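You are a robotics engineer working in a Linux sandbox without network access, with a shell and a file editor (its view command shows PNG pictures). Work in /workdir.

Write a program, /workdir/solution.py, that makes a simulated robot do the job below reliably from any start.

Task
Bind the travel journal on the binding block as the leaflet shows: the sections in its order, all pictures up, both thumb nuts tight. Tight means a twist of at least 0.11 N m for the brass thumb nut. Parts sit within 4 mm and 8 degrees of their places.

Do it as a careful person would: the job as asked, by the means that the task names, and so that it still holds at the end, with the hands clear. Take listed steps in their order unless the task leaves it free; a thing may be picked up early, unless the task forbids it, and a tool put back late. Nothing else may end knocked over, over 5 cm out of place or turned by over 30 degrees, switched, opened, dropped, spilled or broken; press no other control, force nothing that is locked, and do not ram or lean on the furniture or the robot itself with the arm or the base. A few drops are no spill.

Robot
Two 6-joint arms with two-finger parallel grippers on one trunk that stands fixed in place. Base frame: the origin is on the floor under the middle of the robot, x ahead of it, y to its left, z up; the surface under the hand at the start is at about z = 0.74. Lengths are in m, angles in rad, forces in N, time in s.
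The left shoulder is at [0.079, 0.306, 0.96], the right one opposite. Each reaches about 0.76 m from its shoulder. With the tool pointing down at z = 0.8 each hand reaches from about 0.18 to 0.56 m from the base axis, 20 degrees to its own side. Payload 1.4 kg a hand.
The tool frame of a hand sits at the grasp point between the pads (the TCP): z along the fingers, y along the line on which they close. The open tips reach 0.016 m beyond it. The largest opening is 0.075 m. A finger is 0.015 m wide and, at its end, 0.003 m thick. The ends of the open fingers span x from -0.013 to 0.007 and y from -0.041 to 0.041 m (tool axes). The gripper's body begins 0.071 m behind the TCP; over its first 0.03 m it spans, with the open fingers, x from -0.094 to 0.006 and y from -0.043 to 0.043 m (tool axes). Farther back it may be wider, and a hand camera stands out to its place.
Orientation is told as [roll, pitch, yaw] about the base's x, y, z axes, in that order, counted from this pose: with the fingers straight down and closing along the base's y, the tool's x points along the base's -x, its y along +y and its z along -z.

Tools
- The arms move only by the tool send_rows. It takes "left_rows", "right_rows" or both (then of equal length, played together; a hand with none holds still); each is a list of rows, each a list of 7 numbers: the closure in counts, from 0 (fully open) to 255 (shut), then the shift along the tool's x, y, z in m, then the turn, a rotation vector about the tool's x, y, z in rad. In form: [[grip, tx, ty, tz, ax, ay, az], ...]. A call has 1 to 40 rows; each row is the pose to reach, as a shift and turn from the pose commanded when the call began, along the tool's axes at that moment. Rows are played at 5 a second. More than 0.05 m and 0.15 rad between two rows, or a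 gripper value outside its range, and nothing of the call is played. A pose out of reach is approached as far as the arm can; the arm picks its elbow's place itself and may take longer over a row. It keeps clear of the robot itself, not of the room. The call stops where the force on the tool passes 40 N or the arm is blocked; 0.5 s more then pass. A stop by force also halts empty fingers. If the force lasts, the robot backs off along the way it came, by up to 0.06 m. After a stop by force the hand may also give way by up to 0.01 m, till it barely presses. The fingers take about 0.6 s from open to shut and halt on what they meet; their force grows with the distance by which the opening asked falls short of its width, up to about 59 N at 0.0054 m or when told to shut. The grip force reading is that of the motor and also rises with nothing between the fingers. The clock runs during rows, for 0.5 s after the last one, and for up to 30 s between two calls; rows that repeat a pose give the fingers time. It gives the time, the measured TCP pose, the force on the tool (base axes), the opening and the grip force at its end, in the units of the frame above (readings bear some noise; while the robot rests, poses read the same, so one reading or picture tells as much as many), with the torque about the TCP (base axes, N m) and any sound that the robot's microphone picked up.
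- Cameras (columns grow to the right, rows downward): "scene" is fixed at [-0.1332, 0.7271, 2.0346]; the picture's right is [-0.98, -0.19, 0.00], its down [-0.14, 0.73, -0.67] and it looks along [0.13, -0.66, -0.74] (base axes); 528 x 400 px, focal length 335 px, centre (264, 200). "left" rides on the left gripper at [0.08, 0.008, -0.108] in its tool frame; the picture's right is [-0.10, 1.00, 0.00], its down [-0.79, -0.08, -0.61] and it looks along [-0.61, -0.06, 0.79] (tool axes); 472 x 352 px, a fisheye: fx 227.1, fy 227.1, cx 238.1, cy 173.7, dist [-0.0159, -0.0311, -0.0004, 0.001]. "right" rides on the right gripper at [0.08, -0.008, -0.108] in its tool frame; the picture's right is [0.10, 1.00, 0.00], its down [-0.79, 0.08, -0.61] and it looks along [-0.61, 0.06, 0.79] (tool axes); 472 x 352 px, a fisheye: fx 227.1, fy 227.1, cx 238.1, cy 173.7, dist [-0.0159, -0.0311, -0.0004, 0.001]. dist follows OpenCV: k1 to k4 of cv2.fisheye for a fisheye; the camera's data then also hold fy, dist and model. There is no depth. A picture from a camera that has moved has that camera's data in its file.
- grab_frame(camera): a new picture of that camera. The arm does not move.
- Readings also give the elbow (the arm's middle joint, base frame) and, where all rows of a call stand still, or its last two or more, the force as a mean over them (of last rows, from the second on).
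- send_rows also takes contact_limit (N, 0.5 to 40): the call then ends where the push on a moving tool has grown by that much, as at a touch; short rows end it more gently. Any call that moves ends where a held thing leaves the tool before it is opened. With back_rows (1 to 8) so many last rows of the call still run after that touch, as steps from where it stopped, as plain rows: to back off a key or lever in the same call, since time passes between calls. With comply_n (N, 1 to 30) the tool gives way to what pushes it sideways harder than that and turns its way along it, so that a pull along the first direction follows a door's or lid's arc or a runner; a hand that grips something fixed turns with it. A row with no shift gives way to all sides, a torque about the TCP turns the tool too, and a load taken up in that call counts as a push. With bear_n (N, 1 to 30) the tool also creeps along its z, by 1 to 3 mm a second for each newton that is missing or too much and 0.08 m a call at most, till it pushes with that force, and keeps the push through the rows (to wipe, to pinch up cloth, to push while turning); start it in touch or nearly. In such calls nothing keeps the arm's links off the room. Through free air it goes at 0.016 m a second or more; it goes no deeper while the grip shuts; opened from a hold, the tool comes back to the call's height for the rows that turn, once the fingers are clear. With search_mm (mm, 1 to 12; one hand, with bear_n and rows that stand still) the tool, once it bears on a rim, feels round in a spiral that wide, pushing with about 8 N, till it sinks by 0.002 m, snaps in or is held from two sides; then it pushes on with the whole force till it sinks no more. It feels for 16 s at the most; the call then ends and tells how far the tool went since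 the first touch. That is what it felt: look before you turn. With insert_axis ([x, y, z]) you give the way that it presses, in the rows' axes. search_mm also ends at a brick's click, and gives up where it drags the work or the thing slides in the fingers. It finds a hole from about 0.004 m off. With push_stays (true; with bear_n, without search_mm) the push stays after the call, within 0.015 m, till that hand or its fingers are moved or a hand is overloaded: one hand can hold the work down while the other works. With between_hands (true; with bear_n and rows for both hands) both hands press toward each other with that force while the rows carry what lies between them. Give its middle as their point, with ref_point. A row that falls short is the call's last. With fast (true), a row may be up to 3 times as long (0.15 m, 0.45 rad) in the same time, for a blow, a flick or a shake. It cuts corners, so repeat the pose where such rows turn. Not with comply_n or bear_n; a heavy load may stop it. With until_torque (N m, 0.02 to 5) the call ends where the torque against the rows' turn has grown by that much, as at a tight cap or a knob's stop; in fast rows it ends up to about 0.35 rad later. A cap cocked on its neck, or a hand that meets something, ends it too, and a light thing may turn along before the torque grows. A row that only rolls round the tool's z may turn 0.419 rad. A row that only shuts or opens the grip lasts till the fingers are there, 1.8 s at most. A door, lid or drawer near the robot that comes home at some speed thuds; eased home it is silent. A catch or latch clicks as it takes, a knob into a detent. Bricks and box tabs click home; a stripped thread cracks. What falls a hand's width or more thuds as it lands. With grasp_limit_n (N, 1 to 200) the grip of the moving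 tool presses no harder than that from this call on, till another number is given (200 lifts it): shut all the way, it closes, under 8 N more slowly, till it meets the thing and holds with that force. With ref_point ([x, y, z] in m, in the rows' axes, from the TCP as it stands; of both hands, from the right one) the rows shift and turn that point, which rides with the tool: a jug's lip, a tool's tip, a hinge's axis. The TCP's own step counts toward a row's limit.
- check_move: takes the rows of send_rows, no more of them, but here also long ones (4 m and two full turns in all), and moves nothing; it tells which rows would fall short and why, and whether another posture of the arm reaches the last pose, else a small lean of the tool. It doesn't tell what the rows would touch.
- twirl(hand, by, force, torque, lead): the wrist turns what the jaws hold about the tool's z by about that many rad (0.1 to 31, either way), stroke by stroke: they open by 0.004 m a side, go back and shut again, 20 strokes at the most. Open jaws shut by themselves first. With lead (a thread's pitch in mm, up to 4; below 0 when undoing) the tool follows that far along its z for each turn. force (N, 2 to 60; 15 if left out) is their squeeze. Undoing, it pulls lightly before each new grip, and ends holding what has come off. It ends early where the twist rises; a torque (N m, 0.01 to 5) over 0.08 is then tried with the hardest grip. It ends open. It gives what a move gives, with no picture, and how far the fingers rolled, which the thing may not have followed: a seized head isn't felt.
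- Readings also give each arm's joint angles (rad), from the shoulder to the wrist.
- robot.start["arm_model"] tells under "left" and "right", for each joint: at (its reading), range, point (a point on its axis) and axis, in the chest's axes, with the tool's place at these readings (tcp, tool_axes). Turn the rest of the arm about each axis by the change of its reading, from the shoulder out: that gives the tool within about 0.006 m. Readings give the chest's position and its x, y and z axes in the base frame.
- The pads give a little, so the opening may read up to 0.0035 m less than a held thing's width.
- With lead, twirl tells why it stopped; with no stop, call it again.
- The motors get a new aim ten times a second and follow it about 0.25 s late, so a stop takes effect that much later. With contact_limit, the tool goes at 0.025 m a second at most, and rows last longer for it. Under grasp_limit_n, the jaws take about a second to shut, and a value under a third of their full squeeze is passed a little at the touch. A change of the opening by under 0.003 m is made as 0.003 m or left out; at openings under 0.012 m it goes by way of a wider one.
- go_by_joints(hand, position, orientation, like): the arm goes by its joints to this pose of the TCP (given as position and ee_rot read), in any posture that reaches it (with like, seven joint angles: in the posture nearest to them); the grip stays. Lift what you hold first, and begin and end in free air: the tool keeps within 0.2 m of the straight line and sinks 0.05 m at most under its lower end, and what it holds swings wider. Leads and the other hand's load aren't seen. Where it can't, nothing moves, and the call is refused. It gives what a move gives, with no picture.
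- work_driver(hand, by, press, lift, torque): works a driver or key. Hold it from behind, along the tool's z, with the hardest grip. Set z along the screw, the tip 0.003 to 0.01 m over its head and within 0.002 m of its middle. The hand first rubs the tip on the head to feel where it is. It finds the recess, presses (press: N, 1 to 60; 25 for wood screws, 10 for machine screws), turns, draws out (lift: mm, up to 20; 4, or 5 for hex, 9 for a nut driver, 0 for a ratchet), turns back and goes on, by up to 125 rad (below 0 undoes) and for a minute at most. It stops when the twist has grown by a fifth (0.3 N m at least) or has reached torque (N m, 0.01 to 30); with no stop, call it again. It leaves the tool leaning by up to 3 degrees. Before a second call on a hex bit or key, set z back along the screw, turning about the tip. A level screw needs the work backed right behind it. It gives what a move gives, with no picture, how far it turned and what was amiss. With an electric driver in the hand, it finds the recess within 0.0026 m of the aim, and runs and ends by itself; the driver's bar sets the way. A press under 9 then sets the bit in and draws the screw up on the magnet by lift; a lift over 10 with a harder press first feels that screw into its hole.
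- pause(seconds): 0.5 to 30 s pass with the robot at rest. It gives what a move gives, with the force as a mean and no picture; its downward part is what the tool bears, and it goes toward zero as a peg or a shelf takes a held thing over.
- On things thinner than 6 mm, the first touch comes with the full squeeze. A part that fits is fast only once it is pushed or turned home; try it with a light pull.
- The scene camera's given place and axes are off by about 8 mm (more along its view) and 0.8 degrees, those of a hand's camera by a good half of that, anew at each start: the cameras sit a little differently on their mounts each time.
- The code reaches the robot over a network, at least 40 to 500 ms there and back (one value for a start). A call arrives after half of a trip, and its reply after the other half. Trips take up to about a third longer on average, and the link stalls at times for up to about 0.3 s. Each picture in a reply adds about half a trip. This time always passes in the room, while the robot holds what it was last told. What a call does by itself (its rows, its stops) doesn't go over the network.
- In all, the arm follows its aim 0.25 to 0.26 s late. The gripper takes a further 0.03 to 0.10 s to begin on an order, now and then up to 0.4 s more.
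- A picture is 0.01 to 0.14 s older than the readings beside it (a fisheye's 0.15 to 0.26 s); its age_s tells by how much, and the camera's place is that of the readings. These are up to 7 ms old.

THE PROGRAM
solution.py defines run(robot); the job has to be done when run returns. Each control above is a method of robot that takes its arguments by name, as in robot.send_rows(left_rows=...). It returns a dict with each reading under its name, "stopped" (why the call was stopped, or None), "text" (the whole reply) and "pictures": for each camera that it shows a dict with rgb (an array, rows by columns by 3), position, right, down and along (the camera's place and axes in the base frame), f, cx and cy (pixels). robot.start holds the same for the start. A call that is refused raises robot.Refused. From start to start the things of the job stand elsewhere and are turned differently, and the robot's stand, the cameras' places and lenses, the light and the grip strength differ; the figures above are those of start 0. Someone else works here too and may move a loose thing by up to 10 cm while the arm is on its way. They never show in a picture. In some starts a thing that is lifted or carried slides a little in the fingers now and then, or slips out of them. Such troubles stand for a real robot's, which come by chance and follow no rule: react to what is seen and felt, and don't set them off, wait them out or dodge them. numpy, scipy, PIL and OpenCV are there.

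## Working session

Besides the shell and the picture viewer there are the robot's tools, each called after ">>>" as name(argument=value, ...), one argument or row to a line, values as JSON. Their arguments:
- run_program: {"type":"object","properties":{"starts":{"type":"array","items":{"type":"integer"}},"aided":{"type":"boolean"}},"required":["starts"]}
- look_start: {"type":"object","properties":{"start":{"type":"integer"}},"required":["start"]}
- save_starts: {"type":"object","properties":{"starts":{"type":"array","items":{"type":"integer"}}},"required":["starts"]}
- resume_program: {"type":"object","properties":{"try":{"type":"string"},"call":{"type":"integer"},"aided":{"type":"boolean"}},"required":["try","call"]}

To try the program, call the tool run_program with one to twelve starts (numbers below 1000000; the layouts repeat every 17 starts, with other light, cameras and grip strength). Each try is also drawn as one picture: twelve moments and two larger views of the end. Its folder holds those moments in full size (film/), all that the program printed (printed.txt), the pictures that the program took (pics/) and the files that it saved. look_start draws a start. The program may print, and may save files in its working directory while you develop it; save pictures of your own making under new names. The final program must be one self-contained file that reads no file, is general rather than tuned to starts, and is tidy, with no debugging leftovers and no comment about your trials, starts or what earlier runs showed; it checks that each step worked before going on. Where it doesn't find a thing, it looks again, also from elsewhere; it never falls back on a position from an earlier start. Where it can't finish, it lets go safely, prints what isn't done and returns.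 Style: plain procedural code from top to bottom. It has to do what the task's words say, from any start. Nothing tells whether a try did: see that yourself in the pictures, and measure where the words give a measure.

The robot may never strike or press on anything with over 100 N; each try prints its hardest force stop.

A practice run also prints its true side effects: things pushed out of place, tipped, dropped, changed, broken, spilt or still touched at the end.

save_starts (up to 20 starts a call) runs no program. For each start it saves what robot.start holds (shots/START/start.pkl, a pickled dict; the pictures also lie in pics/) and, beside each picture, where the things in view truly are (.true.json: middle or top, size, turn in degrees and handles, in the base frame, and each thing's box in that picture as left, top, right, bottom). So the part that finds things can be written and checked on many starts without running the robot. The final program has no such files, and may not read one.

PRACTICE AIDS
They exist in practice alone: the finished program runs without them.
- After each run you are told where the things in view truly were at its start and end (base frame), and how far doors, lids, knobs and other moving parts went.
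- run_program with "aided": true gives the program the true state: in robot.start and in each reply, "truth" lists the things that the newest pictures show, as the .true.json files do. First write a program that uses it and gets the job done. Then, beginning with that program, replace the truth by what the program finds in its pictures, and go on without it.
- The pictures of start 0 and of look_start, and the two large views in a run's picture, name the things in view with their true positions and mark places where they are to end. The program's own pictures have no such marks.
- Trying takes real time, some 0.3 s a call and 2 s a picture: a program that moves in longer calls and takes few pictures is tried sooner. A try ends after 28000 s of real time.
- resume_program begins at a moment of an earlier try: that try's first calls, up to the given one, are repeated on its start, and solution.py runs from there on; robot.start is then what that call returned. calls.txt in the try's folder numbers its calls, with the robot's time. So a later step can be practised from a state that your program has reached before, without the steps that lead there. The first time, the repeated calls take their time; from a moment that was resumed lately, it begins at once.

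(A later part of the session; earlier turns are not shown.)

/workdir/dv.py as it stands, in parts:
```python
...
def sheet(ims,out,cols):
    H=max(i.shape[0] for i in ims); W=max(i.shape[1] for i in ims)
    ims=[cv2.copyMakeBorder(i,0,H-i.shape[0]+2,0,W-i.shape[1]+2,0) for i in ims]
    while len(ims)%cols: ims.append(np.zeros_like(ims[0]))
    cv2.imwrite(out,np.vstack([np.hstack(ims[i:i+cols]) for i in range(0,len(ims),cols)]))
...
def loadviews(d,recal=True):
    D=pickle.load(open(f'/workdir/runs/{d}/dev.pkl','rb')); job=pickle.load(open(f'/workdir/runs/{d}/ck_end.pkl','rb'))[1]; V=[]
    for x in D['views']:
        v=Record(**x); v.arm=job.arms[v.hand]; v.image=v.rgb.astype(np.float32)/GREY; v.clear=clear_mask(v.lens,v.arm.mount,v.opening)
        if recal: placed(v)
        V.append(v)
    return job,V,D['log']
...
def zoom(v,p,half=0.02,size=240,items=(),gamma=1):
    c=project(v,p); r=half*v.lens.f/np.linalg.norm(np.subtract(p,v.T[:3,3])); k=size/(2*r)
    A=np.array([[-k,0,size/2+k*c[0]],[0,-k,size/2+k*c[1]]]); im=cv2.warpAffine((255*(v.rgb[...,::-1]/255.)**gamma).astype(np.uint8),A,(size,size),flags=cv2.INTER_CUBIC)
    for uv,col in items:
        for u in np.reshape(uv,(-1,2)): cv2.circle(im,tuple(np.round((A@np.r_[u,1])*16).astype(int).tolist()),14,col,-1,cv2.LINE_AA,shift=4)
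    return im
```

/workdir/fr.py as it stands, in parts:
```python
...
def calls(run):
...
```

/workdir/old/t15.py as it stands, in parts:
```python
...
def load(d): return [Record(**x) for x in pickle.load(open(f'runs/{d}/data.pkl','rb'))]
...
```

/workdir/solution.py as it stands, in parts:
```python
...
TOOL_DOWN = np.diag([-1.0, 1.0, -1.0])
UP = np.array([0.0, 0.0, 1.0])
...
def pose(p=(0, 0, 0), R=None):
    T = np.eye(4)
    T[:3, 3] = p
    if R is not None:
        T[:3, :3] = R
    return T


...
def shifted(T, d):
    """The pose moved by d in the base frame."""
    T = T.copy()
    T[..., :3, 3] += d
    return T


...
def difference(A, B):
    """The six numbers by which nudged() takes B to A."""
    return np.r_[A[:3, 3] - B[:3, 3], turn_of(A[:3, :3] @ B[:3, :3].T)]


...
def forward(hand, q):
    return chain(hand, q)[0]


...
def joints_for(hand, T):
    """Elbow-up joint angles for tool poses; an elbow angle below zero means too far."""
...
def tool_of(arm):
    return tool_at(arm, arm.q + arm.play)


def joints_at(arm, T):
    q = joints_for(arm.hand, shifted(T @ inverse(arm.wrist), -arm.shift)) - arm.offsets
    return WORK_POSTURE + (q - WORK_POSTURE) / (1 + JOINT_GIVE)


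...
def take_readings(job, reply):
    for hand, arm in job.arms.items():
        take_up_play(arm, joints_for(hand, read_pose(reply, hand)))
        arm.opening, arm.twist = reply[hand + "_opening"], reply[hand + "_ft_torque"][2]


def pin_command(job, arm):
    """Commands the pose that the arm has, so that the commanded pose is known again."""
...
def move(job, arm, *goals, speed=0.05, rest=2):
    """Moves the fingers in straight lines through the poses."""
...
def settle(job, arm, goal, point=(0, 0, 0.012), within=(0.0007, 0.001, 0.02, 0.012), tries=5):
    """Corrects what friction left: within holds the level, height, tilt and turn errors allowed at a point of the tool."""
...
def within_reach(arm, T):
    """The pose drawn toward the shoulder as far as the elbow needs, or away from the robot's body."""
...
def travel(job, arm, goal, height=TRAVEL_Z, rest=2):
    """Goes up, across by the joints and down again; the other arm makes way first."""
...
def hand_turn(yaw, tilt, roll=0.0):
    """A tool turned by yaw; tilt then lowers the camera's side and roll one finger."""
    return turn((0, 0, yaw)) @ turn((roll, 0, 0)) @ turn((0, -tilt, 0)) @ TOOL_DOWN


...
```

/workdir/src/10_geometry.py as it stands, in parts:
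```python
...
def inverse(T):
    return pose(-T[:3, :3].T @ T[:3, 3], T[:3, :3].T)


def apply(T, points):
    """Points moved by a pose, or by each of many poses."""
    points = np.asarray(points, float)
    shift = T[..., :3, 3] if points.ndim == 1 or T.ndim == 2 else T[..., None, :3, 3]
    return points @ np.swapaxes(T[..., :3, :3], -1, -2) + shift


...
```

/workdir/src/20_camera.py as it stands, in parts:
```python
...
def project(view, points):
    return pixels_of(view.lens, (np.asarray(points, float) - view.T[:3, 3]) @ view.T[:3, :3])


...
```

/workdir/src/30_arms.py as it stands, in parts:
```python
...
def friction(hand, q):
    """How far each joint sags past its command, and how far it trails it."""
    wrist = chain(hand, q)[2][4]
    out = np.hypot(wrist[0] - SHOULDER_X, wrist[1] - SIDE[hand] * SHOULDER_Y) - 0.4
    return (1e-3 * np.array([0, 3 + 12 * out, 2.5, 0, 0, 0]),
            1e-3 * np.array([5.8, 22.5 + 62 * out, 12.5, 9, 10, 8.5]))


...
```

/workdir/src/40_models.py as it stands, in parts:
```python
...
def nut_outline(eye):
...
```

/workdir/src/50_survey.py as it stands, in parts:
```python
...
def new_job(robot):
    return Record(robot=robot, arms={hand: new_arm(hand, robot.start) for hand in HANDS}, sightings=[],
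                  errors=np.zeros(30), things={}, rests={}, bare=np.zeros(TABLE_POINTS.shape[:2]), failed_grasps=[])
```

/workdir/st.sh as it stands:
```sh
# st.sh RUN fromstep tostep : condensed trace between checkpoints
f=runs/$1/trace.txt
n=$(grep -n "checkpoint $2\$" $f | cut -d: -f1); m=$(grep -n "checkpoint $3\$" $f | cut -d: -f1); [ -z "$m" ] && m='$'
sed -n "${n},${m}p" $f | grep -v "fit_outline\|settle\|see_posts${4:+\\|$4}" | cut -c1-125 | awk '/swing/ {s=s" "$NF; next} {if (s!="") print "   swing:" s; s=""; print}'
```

```bash
cd /workdir && cat > t8.py <<'E'
from fr import *
np.set_printoptions(precision=1)
P={0:[],1:[]}
for run in ('022_start6','022_start14','022_start16','020_start6','020_start14'):
    for c in calls(run):
        if c.r['stopped'] or c.rows<2 or np.abs(c.qcs[-1]-c.qcs[-2]).max()>1e-6 or 'out of reach' in c.r['text']: continue
        if run.startswith('020') and c.n>150: continue
        sag,band=friction(c.h,c.q); lag=c.qc+sag-c.q
        if c.rows==2:
            d=c.qc+sag-c.q0; pred=np.sign(d)*np.maximum(np.abs(d)-band,0)
            P[0].append(np.r_[c.q[2],c.q-c.q0-pred,pred,c.qc-c.qc0])
A=np.array(P[0]); print(len(A))
for lo,hi in ((.5,.75),(.75,.9),(.9,1.1),(1.1,1.4),(1.4,2.5)):
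    m=(A[:,0]>lo)&(A[:,0]<=hi); 
    print(lo,hi,m.sum(),'rms',np.sqrt((A[m,1:7]**2).mean(0))*1e3,'mean',A[m,1:7].mean(0)*1e3)
    X=np.c_[A[m,13:19],np.ones(m.sum())]
    for j in (1,2,3):
        p=np.linalg.lstsq(X,A[m,1+j],rcond=None)[0]; print('     j',j+1,np.round(p[:6],2).tolist(),round(p[6]*1e3,1),'left',round((A[m,1+j]-X@p).std()*1e3,1))
E
python t8.py; python fr.py 022_start16 76 108 | cut -c1-130
```

```text
339
0.5 0.75 8 rms [ 1.8  6.5 16.3 10.4  1.9  0.5] mean [-1.  -2.   4.2 -2.8  0.8  0.4]
     j 2 [0.14, 0.09, -0.17, 0.03, 0.27, 0.26] -1.6 left 2.9
     j 3 [0.21, 0.03, 0.11, -0.52, -0.83, -1.98] 6.2 left 7.6
     j 4 [-0.02, -0.05, -0.01, 0.21, 0.59, 1.46] -5.0 left 7.1
0.75 0.9 25 rms [1.9 3.  5.7 7.6 4.4 2.2] mean [ 1.1  0.8  1.6  0.7  2.7 -0.5]
     j 2 [-0.02, 0.02, 0.01, -0.03, -0.03, 0.11] 0.6 left 2.5
     j 3 [0.18, 0.03, 0.01, -0.13, 0.07, -0.3] 2.7 left 4.2
     j 4 [-0.16, -0.07, 0.1, -0.05, -0.19, 0.45] -0.6 left 5.1
0.9 1.1 84 rms [ 2.   3.5  7.  11.6  3.3  2. ] mean [-0.5  1.   0.3  5.3  1.4  0.1]
     j 2 [0.04, 0.02, 0.08, -0.03, 0.03, -0.01] 1.5 left 3.0
     j 3 [0.03, 0.05, -0.03, 0.02, -0.08, -0.02] 0.2 left 6.5
     j 4 [-0.05, -0.01, -0.03, -0.17, -0.07, 0.03] 5.7 left 9.7
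1.1 1.4 141 rms [ 2.4  3.3  6.1 11.4  4.5  2.6] mean [-0.7  0.4  0.5  0.9  1.6  0.7]
     j 2 [-0.03, 0.02, 0.02, -0.0, -0.02, -0.01] 0.5 left 3.2
     j 3 [0.02, 0.04, -0.01, 0.03, -0.0, 0.04] 0.5 left 5.8
     j 4 [-0.02, -0.03, 0.03, -0.23, -0.26, 0.14] 1.0 left 10.0
1.4 2.5 77 rms [2.2 4.7 4.1 7.9 4.  2.5] mean [-0.2 -2.  -0.1 -1.3 -1.6  0.8]
     j 2 [-0.03, 0.02, 0.01, 0.0, -0.01, -0.07] -2.2 left 4.2
     j 3 [-0.04, 0.02, -0.02, 0.01, 0.03, -0.03] -0.2 left 4.0
     j 4 [0.01, -0.04, 0.03, -0.24, -0.01, 0.14] -0.7 left 7.0
76 r 15 pred [   4.   73.   40. -120.    2.    6.] moved [   6.   71.   38. -117.   -1.    6.] lag [  4.  30.  14. -12.  14.   8.]
77 r  2 pred [-9.  4.  2.  0.  0.  0.] moved [-8.  7.  2. -0.  0. -1.] lag [-7. 25. 12.  0. -0.  1.] band 27.0
78 r  2 pred [-0. -3. -3.  0.  4.  0.] moved [-1. -7.  0.  2. -1. -2.] lag [  1. -24. -16.  -2.  15.   2.] band 27.0
79 r  7 pred [-0.  0. -0.  0.  0.  0.] moved [ 1.  3. -1. -2.  0.  2.] lag [-1. -3.  1.  2. -0. -2.] band 27.0
80 r  7 pred [ -0. -37. -19.  62.   0.   0.] moved [  1. -30. -14.  61.  -1.  -1.] lag [ -1. -35. -18.  11.   1.   1.] band 27.0
82 r 40 pred [  715.   165.  -676.   283. -1000. -1183.] moved [  719.   225.  -718.   334.  -995. -1181.] lag [  2. -28.  29. -42
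83 r  6 pred [   0.    0.  132. -160.   -5.   -2.] moved [   0.   20.  123. -156.   -7.   -4.] lag [  2.  -1.  22. -13.  -8.  -7.]
85 r  5 pred [ -18.  -72.  158. -139.    0.   11.] moved [ -17.  -66.  144. -115.    2.   11.] lag [ -7. -38.  27. -33.  -1.   9.]
86 r  8 pred [ -0.   7.  34. -57.   0.   0.] moved [  2.   2.  26. -58. -10.   2.] lag [-2. 36. 20. -8. 10. -2.] band 31.0
87 r  5 pred [ -0.  -8. -12.  40.  12.   0.] moved [-0. -8. -6. 24.  7. -3.] lag [  0. -32. -19.  25.  14.   3.] band 31.0
88 r  8 pred [  20.   97. -192.  102.   10.    8.] moved [  20.  107. -202.  110.    9.    5.] lag [ 5. 23. -3.  1. 11. 12.] band 
90 r  2 pred [ 0. -0. -9.  1. -0.  9.] moved [ -1.  -2. -20.  15.   1.   7.] lag [  6. -28.  -2.  -5.  -1.  11.] band 32.0
91 r  2 pred [  1.   5.   2. -12.   1.   0.] moved [  1.   4.  20. -23.   3.   1.] lag [ 6. 34. -5.  2.  8. -1.] band 32.0
92 r  3 pred [ 0. -4. -4.  0. -3.  0.] moved [ -1.  -7. -22.   9.  -1.  -1.] lag [  7. -30.   5.  -9. -12.   1.] band 32.0
93 r  3 pred [ 2.  6. 11.  4.  0.  0.] moved [ 2. 12.  7.  3.  1.  1.] lag [ 5. 26. 16. 10. -1. -1.] band 32.0
95 r  2 pred [-10.   3. -13. -38. -29.   9.] moved [ -8.  10. -13. -21. -18.   8.] lag [ -7.  26. -12. -26. -22.  10.] band 32.0
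96 r  2 pred [ -5.  -2.   4. -27. -26.   7.] moved [ -5.   0.   1. -12. -20.   3.] lag [ -7. -35.  16. -24. -16.  12.] band 32.0
97 r  2 pred [ -5.  -6.  11. -21. -19.  10.] moved [ -3.  -5.  13. -13. -11.   3.] lag [ -8. -34.  10. -17. -18.  16.] band 32.0
98 r  2 pred [ -6.  -4.   5. -21. -16.  13.] moved [ -3.  -3.   9. -11.  -8.   8.] lag [ -8. -34.   8. -19. -18.  13.] band 32.0
99 r 14 pred [ -14. -148.  435. -459.  -38.   26.] moved [ -14. -153.  426. -444.  -38.   28.] lag [ -6. -26.  21. -24. -10.   7.]
100 r  5 pred [ -0. -10.  -6.  22.   0.   0.] moved [ 1. -5. -2. 19.  1. -1.] lag [ -1. -37. -16.  12.  -1.   1.] band 30.0
101 r  6 pred [ -3. -15.  15. -13.   0.   0.] moved [-2. -5.  8.  0. -1. -1.] lag [ -7. -41.  20. -23.   1.   1.] band 30.0
103 r  2 pred [ -0.  -3. -14.   0.  10.  -0.] moved [  0.  -4. -13.   3.  10.   0.] lag [ -1. -31. -14.  -0.  10.  -2.] band 30.0
104 r  2 pred [ 8.  4. -2.  0.  5.  0.] moved [ 7.  6. -1. -2.  4.  0.] lag [  7.  29. -13.   2.  11.  -0.] band 30.0
106 r  2 pred [ 3. -1.  0. 10.  0. -6.] moved [ 4. -2. -4. 24.  1. -5.] lag [  5. -30.  13.  -4.  -0.  -9.] band 30.0
107 r  2 pred [  0.   2.  -5. -12.   4.  -4.] moved [ 1.  5.  6. -4.  6. -2.] lag [  4.  28. -23. -17.   8. -10.] band 30.0
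108 r  2 pred [ -0.  -3. -15. -13.   0.  -4.] moved [-2. -2. -9.  1. -1. -6.] lag [  2. -32. -18. -23.   1.  -7.] band 30.0
```

```bash
cd /workdir && grep -n "def zoom" -A12 dv.py; grep -n "^def fit_outline" -A62 src/20_camera.py; grep -n "^def nut_outline" -B2 -A48 src/40_models.py; cat > t9.py <<'E'
from dv import *
job,V,log=loadviews('022_start6',False)
ims=[]
for v in V:
    if v.n in (377,379,385,391,395):
        name,H=v.held; T=v.T@inverse(v.mount)@H
        eye=apply(inverse(T),v.T[:3,3]); pts=np.vstack([e.points for e in nut_outline(eye)])
        ims.append(zoom(v,T[:3,3],0.02,280,[(project(v,apply(T,pts)),(0,255,0))]))
sheet(ims,'v/a.png',5)
E
python t9.py
```

```text
139:def zoom(v,p,half=0.02,size=240,items=(),gamma=1):
140-    c=project(v,p); r=half*v.lens.f/np.linalg.norm(np.subtract(p,v.T[:3,3])); k=size/(2*r)
141-    A=np.array([[-k,0,size/2+k*c[0]],[0,-k,size/2+k*c[1]]]); im=cv2.warpAffine((255*(v.rgb[...,::-1]/255.)**gamma).astype(np.uint8),A,(size,size),flags=cv2.INTER_CUBIC)
142-    for uv,col in items:
143-        for u in np.reshape(uv,(-1,2)): cv2.circle(im,tuple(np.round((A@np.r_[u,1])*16).astype(int).tolist()),14,col,-1,cv2.LINE_AA,shift=4)
144-    return im
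154:def fit_outline(view, T, outline, spread, reaches=(6, 4, 2.5, 2)):
155-    """Moves a pose till the outline lies on the picture's edges.
156-
157-    outline(eye) gives the edges for a camera at eye in the thing's frame; spread holds how far
158-    the pose may be off (six standard deviations, or their covariance).
159-    """
160-    spread = np.asarray(spread, float)
161-    prior = np.zeros((7, 7))
162-    prior[:6, :6] = np.diag(spread ** -2.0) if spread.ndim == 1 else np.linalg.inv(spread)
163-    prior[6, 6] = 0.1 ** -2
164-    guess, swell = T, 0.0
165-    for reach in reaches:
166-        found = find_edges(view, T, outline(apply(inverse(T), view.T[:3, 3])), reach)
167-        if len(found.local) < 6:
168-            return Record(T=guess, support=0.0, seen=found.visible / found.total, count=0, info=np.zeros((6, 6)))
169-        for scale in (reach, 0.5 * reach, max(0.25 * reach, 0.6)):
170-            errors, slopes = edge_errors(view, T, found)
171-            errors, slopes = errors - swell, np.c_[slopes, np.ones(len(errors))]
172-            weights = 1 / ((1 + (errors / scale) ** 2) ** 2 * (found.sigma ** 2 + (0.2 * scale) ** 2))
173-            info = slopes.T @ (slopes * weights[:, None])
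174-            step = np.linalg.solve(info + prior, slopes.T @ (weights * errors) - prior @ np.r_[difference(T, guess), swell])
175-            T, swell = nudged(T, step[:6]), swell + step[6]
176-    good = np.abs(edge_errors(view, T, found)[0] - swell) < 0.9
177-    info = info[:6, :6] - np.outer(info[:6, 6], info[6, :6]) / (info[6, 6] + prior[6, 6])
178-    return Record(T=T, support=good.sum() / max(found.visible, 1), seen=found.visible / found.total,
179-                  count=int(good.sum()), info=info, found=found, good=good)
180-
181-
182-def like_paint(colour, dimmest=0.6, brightest=1.55, spread=0.09, sheens=(0,)):
183-    """Rates colours by their nearness to a paint under dimmer or brighter light, which may burn it out."""
184-    gains = np.geomspace(dimmest, brightest, 2 + int(np.log(brightest / dimmest) / 0.12))
185-    shades = np.vstack([np.hypot(gains[:, None] * colour, sheen) for sheen in sheens])
186-    shades = (np.minimum(shades, 255) / GREY).astype(np.float32)
187-    sizes = (shades ** 2).sum(1)
188-    scales = (spread * np.sqrt(sizes) + 0.04) ** -2
189-
190-    def rate(values):
191-        misses = ((values ** 2).sum(-1)[..., None] - 2 * values @ shades.T + sizes) * scales
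192-        return np.exp(-0.5 * misses.min(-1))
193-    return rate
194-
195-
196-def highest(level):
197-    """Rates the parts of each profile by a level, from its lowest to its highest."""
198-    low, high = level.min(-1, keepdims=True), level.max(-1, keepdims=True)
199-    return 0.05 + 0.95 * (level - low) / (high - low + 1e-3)
200-
201-
202-def like_any(values):
203-    return np.ones(values.shape[:-1], np.float32)
204-
205-
206-def like_darker(values):
207-    return highest(-values.sum(-1))
208-
209-
210-def like_brighter(values):
211-    return highest(values.sum(-1))
212-
213-
214-def brassiness(values):
215-    return values @ np.float32([0.8, 0.4, -1.2]) / (values.sum(-1) + 0.3) ** 0.75
216-
141-
142-
143:def nut_outline(eye):
144-    end = np.copysign(NUT_HEIGHT / 2, eye[2])
145-    edges = rod_edges(np.zeros(3), NUT_RADIUS, -0.005, 0.005, eye, like_brass, 0.5)
146-    edges.append(arc_edge((0, 0, end), NUT_RADIUS, arc_toward(-eye, 13, 1.35), 1, like_brass))
147-    edges.append(arc_edge((0, 0, -end), NUT_RADIUS, arc_toward(eye, 9, 1.35), 1, like_brass, 0.7))
148-    if abs(unit(eye)[2]) > 0.5:
149-        edges.append(arc_edge((0, 0, end), 0.0028, np.arange(10) * np.pi / 5, -1, like_brighter))
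150-    return edges
151-
152-
153-def washer_outline(eye):
154-    top = (0, 0, WASHER_HEIGHT / 2)
155-    return [arc_edge(top, WASHER_RADIUS, arc_toward(-eye, 24, 3.01), 1, like_any),
156-            arc_edge(top, 0.0034, arc_toward(-eye, 9, 1.9), -1, like_brighter)]
157-
158-
159-def kind_of(name):
160-    return "plate" if name in PAINTS else name.split()[-1]
161-
162-
163-def outline_of(name):
164-    if name in PAINTS:
165-        return plate_outline(name)
166-    return {"block": block_outline(True), "bar": bar_outline, "nut": nut_outline, "washer": washer_outline}[kind_of(name)]
167-
168-
169-def boxes_of(name):
170-    """Boxes, each as its lowest and highest corner, that hold a thing."""
171-    if name in PAINTS:
172-        return [(np.r_[-PLATE_HALF, -thickness(name)], np.r_[PLATE_HALF, 0])]
173-    if name == "block":
174-        return [(np.r_[-BLOCK_HALF, TABLE_Z - BLOCK_Z], np.r_[BLOCK_HALF, BLOCK_BASE]),
175-                ((-0.09, -0.034, BLOCK_BASE), (-0.057, 0.034, 0)), ((-0.057, -0.022, BLOCK_BASE), (0.087, 0.022, 0))]
176-    if name == "bar":
177-        return [(np.r_[-BAR_HALF, 0], np.r_[BAR_HALF, BAR_THICKNESS])] + [
178-            ((-POST_RADIUS, y - POST_RADIUS, 0), (POST_RADIUS, y + POST_RADIUS, POST_TOP)) for y in (POST_Y, -POST_Y)]
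179-    half = np.array((NUT_RADIUS, NUT_RADIUS, NUT_HEIGHT / 2) if kind_of(name) == "nut" else
180-                    (WASHER_RADIUS, WASHER_RADIUS, WASHER_HEIGHT / 2))
181-    return [(-half, half)]
182-
183-
184-def corners_of(name):
185-    return np.vstack([box_corners(*box) for box in boxes_of(name)])
186-
187-
188-def paint_misses(colour):
189-    """How unlike each paint a colour is, allowing for more or less light and for sheen."""
190-    gains, sheens = [a.reshape(-1, 1) for a in np.meshgrid(np.geomspace(0.55, 1.7, 40), np.arange(-30, 61, 5))]
191-    odd = (np.log(gains[:, 0]) / 0.2) ** 2 + (sheens[:, 0] / 15) ** 2
```

View /workdir/v/a.png

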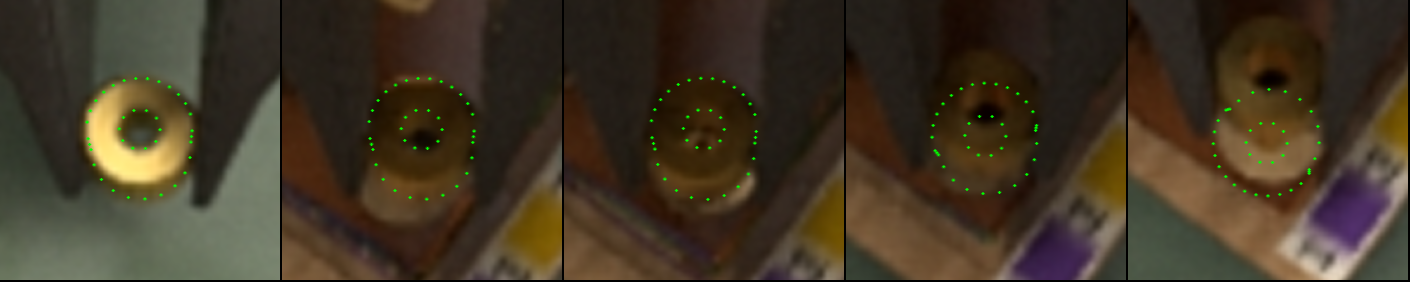

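```bash
cd /workdir; for s in 6 14; do awk '/pick|lower|see_posts|lay_plate|set_bar|put_/ {ctx=$3" "$4} /settle/ && $NF>1.5 {printf "%s[%s]%s  ", $1, ctx, $NF} END {print ""}' runs/022_start$s/trace.txt; done; for s in 5 6 14; do ./st.sh 022_start$s 0 1 "see block\|fit_small" | tr '\n' '|' | sed 's/  */ /g' | cut -c1-900; echo; grep " lower" runs/022_start$s/trace.txt | awk '{printf "%.1f ", $NF*1000} END {print ""}'; done; python fr.py 022_start14 50 64 | cut -c1-130
```

```text
61[lower ->]3.012  66[lower ->]9.035  78[lower ->]3.947  196[pick pink]2.372  246[see_posts ->]4.143  283[pick first]2.642  293[see_posts ->]1.773  331[pick first]7.917  384[see_posts ->]2.347  
60[lower ->]3.399  65[lower ->]4.987  142[pick teal]2.16  193[see_posts ->]1.863  261[pick front]2.226  294[see_posts ->]2.329  
 38 101 ## checkpoint 0| 38 101 set_bar | 38 101 inspect_small bar| 43 117 inspect_small -> True| 43 117 plan_move -> R c0.5 p[ 0. 0. 40.] t16 r0 y180| 43 117 pick bar R c0.5 p[ 0. 0. 40.] t16 r0 y180| 45 124 see bar -> <517.6 -366.2 740.5 y105.5 l0.4>| 48 131 shut -> 41.0| 50 133 see_held -> 0.0007128| 50 133 pick -> True| 53 145 see_held -> 0.0006557| 55 150 lower -> 0.005689| 58 154 see_held -> 0.001048| 63 158 see_held -> 0.001644| 67 164 lower -> 0.005097| 70 168 see_held -> 0.001439| 75 172 see_held -> 0.003006| 80 179 lower -> 0.004395| 83 183 see_held -> 0.002828| 88 187 see_held -> 0.0001503| 93 194 lower -> 0.005837| 96 200 see_held -> 0.002797| 98 205 lower -> 0.004169| 101 209 see_held -> 0.002698| 106 214 see_held -> 0.001393| 111 220 lower -> 0.002182| 113 224 bar_is_seated | 116 234 bar_is_seated -> True| 116 234 ## checkpoint 1|

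5.7 5.1 4.4 5.8 4.2 2.2 -0.4 -0.6 -0.4 -0.6 -0.6 -0.1 -1.2 0.1 7.1 2.3 2.4 -0.8 -0.7 8.7 2.8 2.9 -1.4 0.2 2.2 3.4 0.6 -0.3 7.7 5.8 3.0 4.6 6.4 1.9 5.0 6.3 1.5 6.3 5.8 3.1 
 38 105 ## checkpoint 0| 38 105 set_bar | 38 105 inspect_small bar| 43 121 inspect_small -> True| 43 121 plan_move -> R c1.1 p[ 0. 0. 40.] t32 r0 y180| 43 121 pick bar R c1.1 p[ 0. 0. 40.] t32 r0 y180| 45 128 see bar -> <561.8 -361.2 737.4 y125.6 l0.8>| 47 134 shut -> 41.0| 49 136 see_held -> 0.00173| 49 136 pick -> True| 52 148 see_held -> 0.002983| 54 152 lower -> 0.004839| 57 156 see_held -> 0.004155| 62 162 see_held -> 0.00485| 67 169 lower -> 0.00577| 70 173 see_held -> 0.001556| 74 177 see_held -> 0.001017| 79 185 lower -> 0.00249| 81 189 bar_is_seated | 84 199 bar_is_seated -> True| 84 199 ## checkpoint 1|

4.8 5.8 2.5 -0.3 0.1 -0.7 -1.0 -0.2 0.5 -0.6 0.5 -0.1 -0.2 0.3 -0.8 -0.5 -1.7 0.2 -0.2 5.7 2.2 -4.2 0.4 -1.2 0.1 -3.1 -1.4 -1.7 
 38 110 ## checkpoint 0| 38 110 set_bar | 38 110 inspect_small bar| 42 121 inspect_small -> True| 42 121 plan_move -> R c0.6 p[ 0. 0. 40.] t24 r0 y-0| 42 121 pick bar R c0.6 p[ 0. 0. 40.] t24 r0 y-0| 44 126 see bar -> <383.6 -406.9 740.5 y14.8 l0.5>| 46 132 shut -> 40.8| 48 134 see_held -> 0.001565| 48 134 pick -> True| 51 148 see_held -> 0.001545| 53 153 lower -> 0.006692| 56 157 see_held -> 0.00647| 61 163 see_held -> 0.001367| 66 171 lower -> 0.002394| 68 175 bar_is_seated | 71 186 bar_is_seated -> True| 71 186 ## checkpoint 1|

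6.7 2.4 -1.0 0.0 0.2 -0.6 -0.2 0.6 -0.6 0.4 -1.7 -0.5 1.7 -0.5 1.3 -1.5 -0.1 -0.9 -0.6 -1.7 0.3 0.8 -3.4 -2.6 
50 r 39 pred [ 1171.   573. -1083.   624.  -147.  -420.] moved [ 1175.   574. -1094.   633.  -143.  -419.] lag [  2.  28.  -1.   1
52 r  5 pred [-27.   7.  41. -59. -26.  -7.] moved [-27.  14.  38. -47. -19.  -6.] lag [ -5.  21.  15. -21. -17. -10.] band 27.0
53 r  8 pred [ -0.   7.  23. -46.  -7.   0.] moved [  2.  -3.  11. -16.  -5.   3.] lag [ -2.  38.  24. -39. -12.  -3.] band 27.0
54 r  4 pred [ -0.  -5. -10.  12.   0.   0.] moved [ -1.  -3. -15.  17.   1.  -0.] lag [  1. -30.  -7.   4.  -1.   0.] band 27.0
55 r  8 pred [ 36.  28. -45.   6.   5.  25.] moved [ 38.  32. -44.  11.   5.  26.] lag [  4.  24. -14.   4.  10.   7.] band 28.0
57 r  2 pred [  8.   0. -14.   0.  40.   4.] moved [ 11.   5. -17.   2.  36.   6.] lag [  3.  21. -10.   4.  14.   7.] band 28.0
58 r  2 pred [ 7.  0. -3.  5. 33.  5.] moved [ 10.  -0. -15.  13.  30.   7.] lag [ 3.  0. -1.  2. 13.  6.] band 28.0
59 r  2 pred [ 6.  5. -0.  2. 24.  3.] moved [ 9.  8. -2.  3. 23.  5.] lag [ 3. 25. -9.  8. 10.  7.] band 28.0
60 r  2 pred [ 4.  0. -4.  8. 15.  3.] moved [  8.  -0. -17.  16.  18.   8.] lag [2. 0. 0. 1. 8. 3.] band 28.0
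62 r  2 pred [ 0.  2. -0. -8.  6.  0.] moved [ 1. 11. -3. -2.  5. -1.] lag [  4.  20.  -3. -15.  11.   2.] band 28.0
63 r  2 pred [ 2. -3. -1.  9.  6.  0.] moved [  4.  -4. -22.  18.  10.   0.] lag [  4. -28.   8.   0.   6.  -0.] band 28.0
64 r  2 pred [1. 7. 4. 0. 0. 0.] moved [ 2.  9.  5.  4. -0. -1.] lag [ 4. 26. 11.  2.  9.  1.] band 28.0
```

```bash
cd /workdir && cat > x1.py <<'E'

import pickle
MODE = Record(k=0)
def lead_in(arm, motor):
    now, centre = joints_for(arm.hand, arm.command), arm.q - friction(arm.hand, arm.q)[0]
    if MODE.k == 0: return []
    if MODE.k == 1: return [forward(arm.hand, now + s * (motor - now)) for s in (0.35, 0.65, 0.85, 0.95)]
    band = friction(arm.hand, arm.q)[1]
    near = centre + np.clip(motor - centre, -0.7 * band, 0.7 * band)
    mid = centre.copy(); mid[1] = near[1]
    if MODE.k == 2: return [forward(arm.hand, m) for m in (centre, mid, mid, near)]
    return [forward(arm.hand, m) for m in (centre, (centre + mid) / 2, mid, mid, near, (near + motor) / 2)]

_send = send
def send(job, arm, commands, **o):
    if MODE.on: commands = lead_in(arm, joints_for(arm.hand, commands[0])) + commands
    return _send(job, arm, commands, **o)

def run(robot):
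    MODE.on = False
    job = new_job(robot); rng = np.random.default_rng(1); out = []
    arm = job.arms['right']
    for a in job.arms.values(): pin_command(job, a)
    for r in (0.47, 0.44, 0.36):
        T0 = pose((0.08 + (r + 0.044) * np.cos(0.3), -0.3 + (r + 0.044) * np.sin(0.3), 0.87), hand_turn(0.3, 0.1))
        T0 = within_reach(arm, T0)
        while joints_at(arm, T0)[2] < 0.72: T0 = shifted(T0, (-0.002, 0, 0))
        MODE.on = False
        travel(job, arm, T0)
        MODE.on = True
        for rep in range(7):
            for k in range(4):
                MODE.k = k
                goal = shifted(T0, rng.uniform(-0.002, 0.002, 3))
                move(job, arm, shifted(goal, UP * 0.008), goal, speed=0.06)
                errs = [difference(tool_of(arm) @ pose((0, 0, 0.012)), goal @ pose((0, 0, 0.012)))]
                for it in range(3):
                    settle(job, arm, goal, within=(0.0006, 0.0015, 0.04, 0.1), tries=1)
                    errs.append(difference(tool_of(arm) @ pose((0, 0, 0.012)), goal @ pose((0, 0, 0.012))))
                start = tool_of(arm)
                low = shifted(start, UP * -0.004)
                move(job, arm, low, speed=0.012)
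                errs.append(difference(tool_of(arm) @ pose((0, 0, 0.012)), low @ pose((0, 0, 0.012))))
                out.append((r, arm.q[2], k, np.array(errs)))
    pickle.dump(out, open('x.pkl', 'wb'))
E
cat src/[1-8]*.py x1.py > solution.py && python -c "import ast;ast.parse(open('solution.py').read())" && grep -n "def new_job" -A12 src/50_survey.py
```

```text
142:def new_job(robot):
143-    return Record(robot=robot, arms={hand: new_arm(hand, robot.start) for hand in HANDS}, sightings=[],
144-                  errors=np.zeros(30), things={}, rests={}, bare=np.zeros(TABLE_POINTS.shape[:2]), failed_grasps=[])
```

>>> run_program(
  starts=[6,14],
  aided=true,
)

```text
start 6: the program ran to its end; ended at 837 s after 335 calls; force stops 0; side effects: none; picture: runs/023_start6/film.png
truly, at the start (base frame, m): binding block middle [0.408, 0.07, 0.755], turned -91.0 degrees; brass post bar middle [0.561, -0.361, 0.77], turned 125.0 degrees; black back cover middle [0.257, 0.059, 0.756], turned -86.0 degrees; purple journal section middle [0.386, -0.15, 0.756], turned -89.0 degrees; yellow journal section middle [0.278, 0.28, 0.756], turned -90.0 degrees; teal journal section middle [0.542, 0.281, 0.756], turned -90.0 degrees; red journal section middle [0.474, -0.148, 0.756], turned -89.0 degrees; green journal section middle [0.366, 0.28, 0.756], turned -90.0 degrees; pink journal section middle [0.562, -0.146, 0.756], turned -89.0 degrees; blue journal section middle [0.454, 0.281, 0.756], turned -90.0 degrees; orange journal section middle [0.298, -0.151, 0.756], turned -89.0 degrees; brown front cover middle [0.566, 0.052, 0.756], turned -73.0 degrees; leather washer middle [0.385, -0.288, 0.758], turned 90.0 degrees; leather washer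 middle [0.435, -0.288, 0.758], turned 90.0 degrees; brass thumb nut middle [0.26, -0.354, 0.746], turned 176.0 degrees; brass thumb nut middle [0.323, -0.002, 0.746], turned 9.0 degrees
truly, at the end (base frame, m): binding block middle [0.408, 0.07, 0.755], turned -91.0 degrees; brass post bar middle [0.561, -0.361, 0.77], turned 125.0 degrees; black back cover middle [0.257, 0.059, 0.756], turned -86.0 degrees; purple journal section middle [0.386, -0.15, 0.756], turned -89.0 degrees; yellow journal section middle [0.278, 0.28, 0.756], turned -90.0 degrees; teal journal section middle [0.542, 0.281, 0.756], turned -90.0 degrees; red journal section middle [0.474, -0.148, 0.756], turned -89.0 degrees; green journal section middle [0.366, 0.28, 0.756], turned -90.0 degrees; pink journal section middle [0.562, -0.146, 0.756], turned -89.0 degrees; blue journal section middle [0.454, 0.281, 0.756], turned -90.0 degrees; orange journal section middle [0.298, -0.151, 0.756], turned -89.0 degrees; brown front cover middle [0.566, 0.052, 0.756], turned -73.0 degrees; leather washer middle [0.385, -0.288, 0.758], turned 90.0 degrees; leather washer middle [0.435, -0.288, 0.758], turned 90.0 degrees; brass thumb nut middle [0.26, -0.354, 0.746], turned 176.0 degrees; brass thumb nut middle [0.323, -0.002, 0.746], turned 9.0 degrees

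start 14: the program ran to its end; ended at 913 s after 363 calls; force stops 0; side effects: none; picture: runs/023_start14/film.png
truly, at the start (base frame, m): binding block middle [0.407, 0.027, 0.755], turned -74.0 degrees; brass post bar middle [0.385, -0.405, 0.77], turned 15.0 degrees; black back cover middle [0.279, 0.053, 0.756], turned -89.0 degrees; purple journal section middle [0.361, -0.195, 0.756], turned -90.0 degrees; yellow journal section middle [0.27, 0.273, 0.756], turned -80.0 degrees; teal journal section middle [0.53, 0.318, 0.756], turned -80.0 degrees; red journal section middle [0.449, -0.195, 0.756], turned -90.0 degrees; green journal section middle [0.357, 0.288, 0.756], turned -80.0 degrees; pink journal section middle [0.537, -0.195, 0.756], turned -90.0 degrees; blue journal section middle [0.444, 0.303, 0.756], turned -80.0 degrees; orange journal section middle [0.273, -0.195, 0.756], turned -90.0 degrees; brown front cover middle [0.55, 0.023, 0.756], turned -90.0 degrees; leather washer middle [0.382, -0.322, 0.758], turned 91.0 degrees; leather washer middle [0.432, -0.322, 0.758], turned 91.0 degrees; brass thumb nut middle [0.491, -0.404, 0.746], turned 81.0 degrees; brass thumb nut middle [0.21, -0.135, 0.746], turned -151.0 degrees
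truly, at the end (base frame, m): binding block middle [0.407, 0.027, 0.755], turned -74.0 degrees; brass post bar middle [0.385, -0.405, 0.77], turned 15.0 degrees; black back cover middle [0.279, 0.053, 0.756], turned -89.0 degrees; purple journal section middle [0.361, -0.195, 0.756], turned -90.0 degrees; yellow journal section middle [0.27, 0.273, 0.756], turned -80.0 degrees; teal journal section middle [0.53, 0.318, 0.756], turned -80.0 degrees; red journal section middle [0.449, -0.195, 0.756], turned -90.0 degrees; green journal section middle [0.357, 0.288, 0.756], turned -80.0 degrees; pink journal section middle [0.537, -0.195, 0.756], turned -90.0 degrees; blue journal section middle [0.444, 0.303, 0.756], turned -80.0 degrees; orange journal section middle [0.273, -0.195, 0.756], turned -90.0 degrees; brown front cover middle [0.55, 0.023, 0.756], turned -90.0 degrees; leather washer middle [0.382, -0.322, 0.758], turned 91.0 degrees; leather washer middle [0.432, -0.322, 0.758], turned 91.0 degrees; brass thumb nut middle [0.491, -0.404, 0.746], turned 81.0 degrees; brass thumb nut middle [0.21, -0.135, 0.746], turned -151.0 degrees
```

```bash
cd /workdir && cat > t9.py <<'E'
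import pickle,numpy as np
np.set_printoptions(precision=1,suppress=True,linewidth=200)
O=sum([pickle.load(open(f'runs/023_start{s}/x.pkl','rb')) for s in (6,14)],[])
for r in (0.47,0.44,0.36):
    for k in range(4):
        E=np.array([o[3] for o in O if o[0]==r and o[2]==k])*1e3
        print(r,np.round(np.mean([o[1] for o in O if o[0]==r]),2),k,'xy rms',np.sqrt((E[:,:,:2]**2).sum(2).mean(0)),'z rms',np.sqrt((E[:,:,2]**2).mean(0)),'zmean',E[:,:,2].mean(0), 'xymax',np.linalg.norm(E[:,:,:2],axis=2).max(0))
E
python t9.py
```

```text
0.47 0.77 0 xy rms [1.2 1.5 1.9 2.1 0.7] z rms [2.5 2.8 2.6 3.2 2.1] zmean [ 1.5 -1.9  2.  -1.6 -0.8] xymax [2.2 2.3 5.6 4.7 1.1]
0.47 0.77 1 xy rms [1.2 1.2 1.6 3.2 1. ] z rms [2.  3.2 3.1 3.7 3.1] zmean [ 1.6 -2.5  2.3 -3.  -0.8] xymax [2.3 2.5 3.4 5.6 2.5]
0.47 0.77 2 xy rms [0.8 1.2 1.4 2.3 1. ] z rms [1.9 2.7 2.  3.2 2.8] zmean [ 1.5 -2.   1.2 -0.9 -0.9] xymax [1.4 2.2 3.4 5.5 1.9]
0.47 0.77 3 xy rms [1.  1.9 2.3 1.8 1.3] z rms [2.5 3.4 3.1 2.5 3.4] zmean [ 1.9 -1.1  1.9 -0.9 -2.6] xymax [1.4 4.4 5.8 3.7 2.1]
0.44 0.77 0 xy rms [1.2 2.2 2.4 2.2 1.2] z rms [4.3 4.2 5.8 1.9 2.7] zmean [ 3.4 -3.7  3.1 -1.1 -0.9] xymax [2.6 5.1 7.8 5.7 2.9]
0.44 0.77 1 xy rms [1.3 1.6 1.5 2.  1. ] z rms [2.8 3.9 2.7 2.  2.3] zmean [ 2.1 -2.6  1.8 -0.4  0. ] xymax [2.6 3.1 2.7 6.  2.3]
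0.44 0.77 2 xy rms [1.1 1.7 2.5 2.1 1.1] z rms [3.4 3.3 3.4 2.5 2.9] zmean [ 2.9 -2.3  2.1 -0.8 -0.6] xymax [1.8 3.8 6.3 3.8 2.4]
0.44 0.77 3 xy rms [0.9 1.  2.4 1.4 0.8] z rms [1.8 1.8 3.1 2.  2.5] zmean [ 1.3 -0.7  1.6 -0.6  0.6] xymax [1.5 2.4 6.  3.2 1.7]
0.36 1.28 0 xy rms [1.  1.  1.3 1.2 0.9] z rms [1.  1.5 1.4 0.8 0.9] zmean [-0.1  0.2 -0.2  0.3 -0.6] xymax [1.5 1.8 3.2 3.1 1.8]
0.36 1.28 1 xy rms [1.6 1.4 1.4 1.  1. ] z rms [1.  1.3 1.2 0.8 1.4] zmean [ 0.   0.6  0.   0.3 -0.9] xymax [3.3 2.7 2.6 2.  2.8]
0.36 1.28 2 xy rms [1.2 1.1 0.9 0.8 1.6] z rms [1.1 0.9 0.8 1.  1.9] zmean [ 0.   0.4  0.1  0.1 -1.2] xymax [2.3 2.5 1.8 1.8 3.4]
0.36 1.28 3 xy rms [1.6 1.5 1.3 1.2 1.2] z rms [1.  1.4 1.1 1.  1.6] zmean [-0.4  1.   0.2  0.2 -0.8] xymax [3.1 3.  2.7 3.  2. ]
```

```bash
cd /workdir && ls runs/023_start6; head -c 600 runs/023_start6/calls.txt; sed -n 20,22p runs/023_start6/calls.txt | cut -c1-400
```

```text
calls.txt
film
film.png
pics
printed.txt
solution.py
x.pkl
1 0.8 s go_by_joints
2 1.8 s go_by_joints
3 5.4 s send_rows
4 8.6 s send_rows
5 11.1 s send_rows
6 13.3 s send_rows
7 16.8 s send_rows
8 18.7 s send_rows
9 20.6 s send_rows
10 22.6 s send_rows
11 25.6 s send_rows
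12 29.1 s send_rows
13 32.1 s send_rows
14 36.1 s send_rows
15 39.4 s send_rows
16 42.1 s send_rows
17 43.3 s send_rows
18 44.4 s send_rows
19 46.6 s send_rows
20 50.1 s send_rows
21 52.0 s send_rows
22 55.0 s send_rows
23 58.5 s send_rows
24 60.5 s send_rows
25 62.5 s send_rows
26 64.4 s send_rows
27 67.4 s send_rows
28 71.2 s send_rows
29 73.5 s send_rows
30 75.9 s send_rows
31 78.320 50.1 s send_rows
21 52.0 s send_rows
22 55.0 s send_rows
```

```bash
cd /workdir && cat > x2.py <<'E'

import pickle
def run(robot):
    job = new_job(robot); rng = np.random.default_rng(int(robot.start['right_position'][0] * 1e4)); out = []
    arm = job.arms['right']
    for a in job.arms.values(): pin_command(job, a)
    def go(tag, m, way=0, rows=2):
        q0 = arm.q
        if way == 0: send(job, arm, [forward('right', m)] * rows)
        else:
            arm.command = forward('right', m)
            take_readings(job, robot.go_by_joints(hand='right', position=arm.command[:3, 3].tolist(),
                orientation=Rotation.from_matrix(arm.command[:3, :3] @ TOOL_DOWN).as_euler('xyz').tolist()))
        out.append((tag, way, rows, m.copy(), q0, arm.q))
    for q3 in (0.77, 1.2):
        q = np.array([0.3, 1.05 if q3 < 1 else 0.78, q3, 1.2, 1.57, 0.1])
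        T0 = forward('right', q); T0[2, 3] = 0.88
        while joints_at(arm, T0)[2] < q3: T0 = shifted(T0, (-0.001, 0, 0))
        while joints_at(arm, T0)[2] > q3 + 0.02: T0 = shifted(T0, (0.001, 0, 0))
        travel(job, arm, T0)
        e = np.eye(6)
        m = arm.q - friction('right', arm.q)[0]; go('centre', m, 1)
        for d in [0.003] * 11 + [-0.003] * 20:
            m = m + d * e[2]; go('ramp', m)
        for way in (0, 1):
            for s3 in (1, -1):
                m = arm.q - friction('right', arm.q)[0] + 0.025 * s3 * e[2]; go('edge', m, way)
                for d in (0.02, 0.02, -0.02, -0.02, 0):
                    go('toggle', m + d * e[1], way)
        for way in (0, 1):
            travel(job, arm, T0)
            home = arm.q
            for k in range(45):
                sag, band = friction('right', arm.q)
                sense = np.where(rng.random(6) < 0.75, np.sign(home - arm.q + rng.normal(0, 0.008, 6)), 0)
                go('random', arm.q - sag + sense * (band + rng.uniform(0.002, 0.008, 6)), way)
    pickle.dump(out, open('x.pkl', 'wb'))
E
cat src/[1-8]*.py x2.py > solution.py
```

```text
(no output)
```

>>> run_program(
  starts=[6,14],
)

```text
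start 6: the program ran to its end; ended at 334 s after 301 calls; force stops 0; side effects: none; picture: runs/024_start6/film.png
truly, at the start (base frame, m): binding block middle [0.408, 0.07, 0.755], turned -91.0 degrees; brass post bar middle [0.561, -0.361, 0.77], turned 125.0 degrees; black back cover middle [0.257, 0.059, 0.756], turned -86.0 degrees; purple journal section middle [0.386, -0.15, 0.756], turned -89.0 degrees; yellow journal section middle [0.278, 0.28, 0.756], turned -90.0 degrees; teal journal section middle [0.542, 0.281, 0.756], turned -90.0 degrees; red journal section middle [0.474, -0.148, 0.756], turned -89.0 degrees; green journal section middle [0.366, 0.28, 0.756], turned -90.0 degrees; pink journal section middle [0.562, -0.146, 0.756], turned -89.0 degrees; blue journal section middle [0.454, 0.281, 0.756], turned -90.0 degrees; orange journal section middle [0.298, -0.151, 0.756], turned -89.0 degrees; brown front cover middle [0.566, 0.052, 0.756], turned -73.0 degrees; leather washer middle [0.385, -0.288, 0.758], turned 90.0 degrees; leather washer middle [0.435, -0.288, 0.758], turned 90.0 degrees; brass thumb nut middle [0.26, -0.354, 0.746], turned 176.0 degrees; brass thumb nut middle [0.323, -0.002, 0.746], turned 9.0 degrees
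truly, at the end (base frame, m): binding block middle [0.408, 0.07, 0.755], turned -91.0 degrees; brass post bar middle [0.561, -0.361, 0.77], turned 125.0 degrees; black back cover middle [0.257, 0.059, 0.756], turned -86.0 degrees; purple journal section middle [0.386, -0.15, 0.756], turned -89.0 degrees; yellow journal section middle [0.278, 0.28, 0.756], turned -90.0 degrees; teal journal section middle [0.542, 0.281, 0.756], turned -90.0 degrees; red journal section middle [0.474, -0.148, 0.756], turned -89.0 degrees; green journal section middle [0.366, 0.28, 0.756], turned -90.0 degrees; pink journal section middle [0.562, -0.146, 0.756], turned -89.0 degrees; blue journal section middle [0.454, 0.281, 0.756], turned -90.0 degrees; orange journal section middle [0.298, -0.151, 0.756], turned -89.0 degrees; brown front cover middle [0.566, 0.052, 0.756], turned -73.0 degrees; leather washer middle [0.385, -0.288, 0.758], turned 90.0 degrees; leather washer middle [0.435, -0.288, 0.758], turned 90.0 degrees; brass thumb nut middle [0.26, -0.354, 0.746], turned 176.0 degrees; brass thumb nut middle [0.323, -0.002, 0.746], turned 9.0 degrees

start 14: the program ran to its end; ended at 359 s after 301 calls; force stops 0; side effects: none; picture: runs/024_start14/film.png
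truly, at the start (base frame, m): binding block middle [0.407, 0.027, 0.755], turned -74.0 degrees; brass post bar middle [0.385, -0.405, 0.77], turned 15.0 degrees; black back cover middle [0.279, 0.053, 0.756], turned -89.0 degrees; purple journal section middle [0.361, -0.195, 0.756], turned -90.0 degrees; yellow journal section middle [0.27, 0.273, 0.756], turned -80.0 degrees; teal journal section middle [0.53, 0.318, 0.756], turned -80.0 degrees; red journal section middle [0.449, -0.195, 0.756], turned -90.0 degrees; green journal section middle [0.357, 0.288, 0.756], turned -80.0 degrees; pink journal section middle [0.537, -0.195, 0.756], turned -90.0 degrees; blue journal section middle [0.444, 0.303, 0.756], turned -80.0 degrees; orange journal section middle [0.273, -0.195, 0.756], turned -90.0 degrees; brown front cover middle [0.55, 0.023, 0.756], turned -90.0 degrees; leather washer middle [0.382, -0.322, 0.758], turned 91.0 degrees; leather washer middle [0.432, -0.322, 0.758], turned 91.0 degrees; brass thumb nut middle [0.491, -0.404, 0.746], turned 81.0 degrees; brass thumb nut middle [0.21, -0.135, 0.746], turned -151.0 degrees
truly, at the end (base frame, m): binding block middle [0.407, 0.027, 0.755], turned -74.0 degrees; brass post bar middle [0.385, -0.405, 0.77], turned 15.0 degrees; black back cover middle [0.279, 0.053, 0.756], turned -89.0 degrees; purple journal section middle [0.361, -0.195, 0.756], turned -90.0 degrees; yellow journal section middle [0.27, 0.273, 0.756], turned -80.0 degrees; teal journal section middle [0.53, 0.318, 0.756], turned -80.0 degrees; red journal section middle [0.449, -0.195, 0.756], turned -90.0 degrees; green journal section middle [0.357, 0.288, 0.756], turned -80.0 degrees; pink journal section middle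 [0.537, -0.195, 0.756], turned -90.0 degrees; blue journal section middle [0.444, 0.303, 0.756], turned -80.0 degrees; orange journal section middle [0.273, -0.195, 0.756], turned -90.0 degrees; brown front cover middle [0.55, 0.023, 0.756], turned -90.0 degrees; leather washer middle [0.382, -0.322, 0.758], turned 91.0 degrees; leather washer middle [0.432, -0.322, 0.758], turned 91.0 degrees; brass thumb nut middle [0.491, -0.404, 0.746], turned 81.0 degrees; brass thumb nut middle [0.21, -0.135, 0.746], turned -151.0 degrees
```

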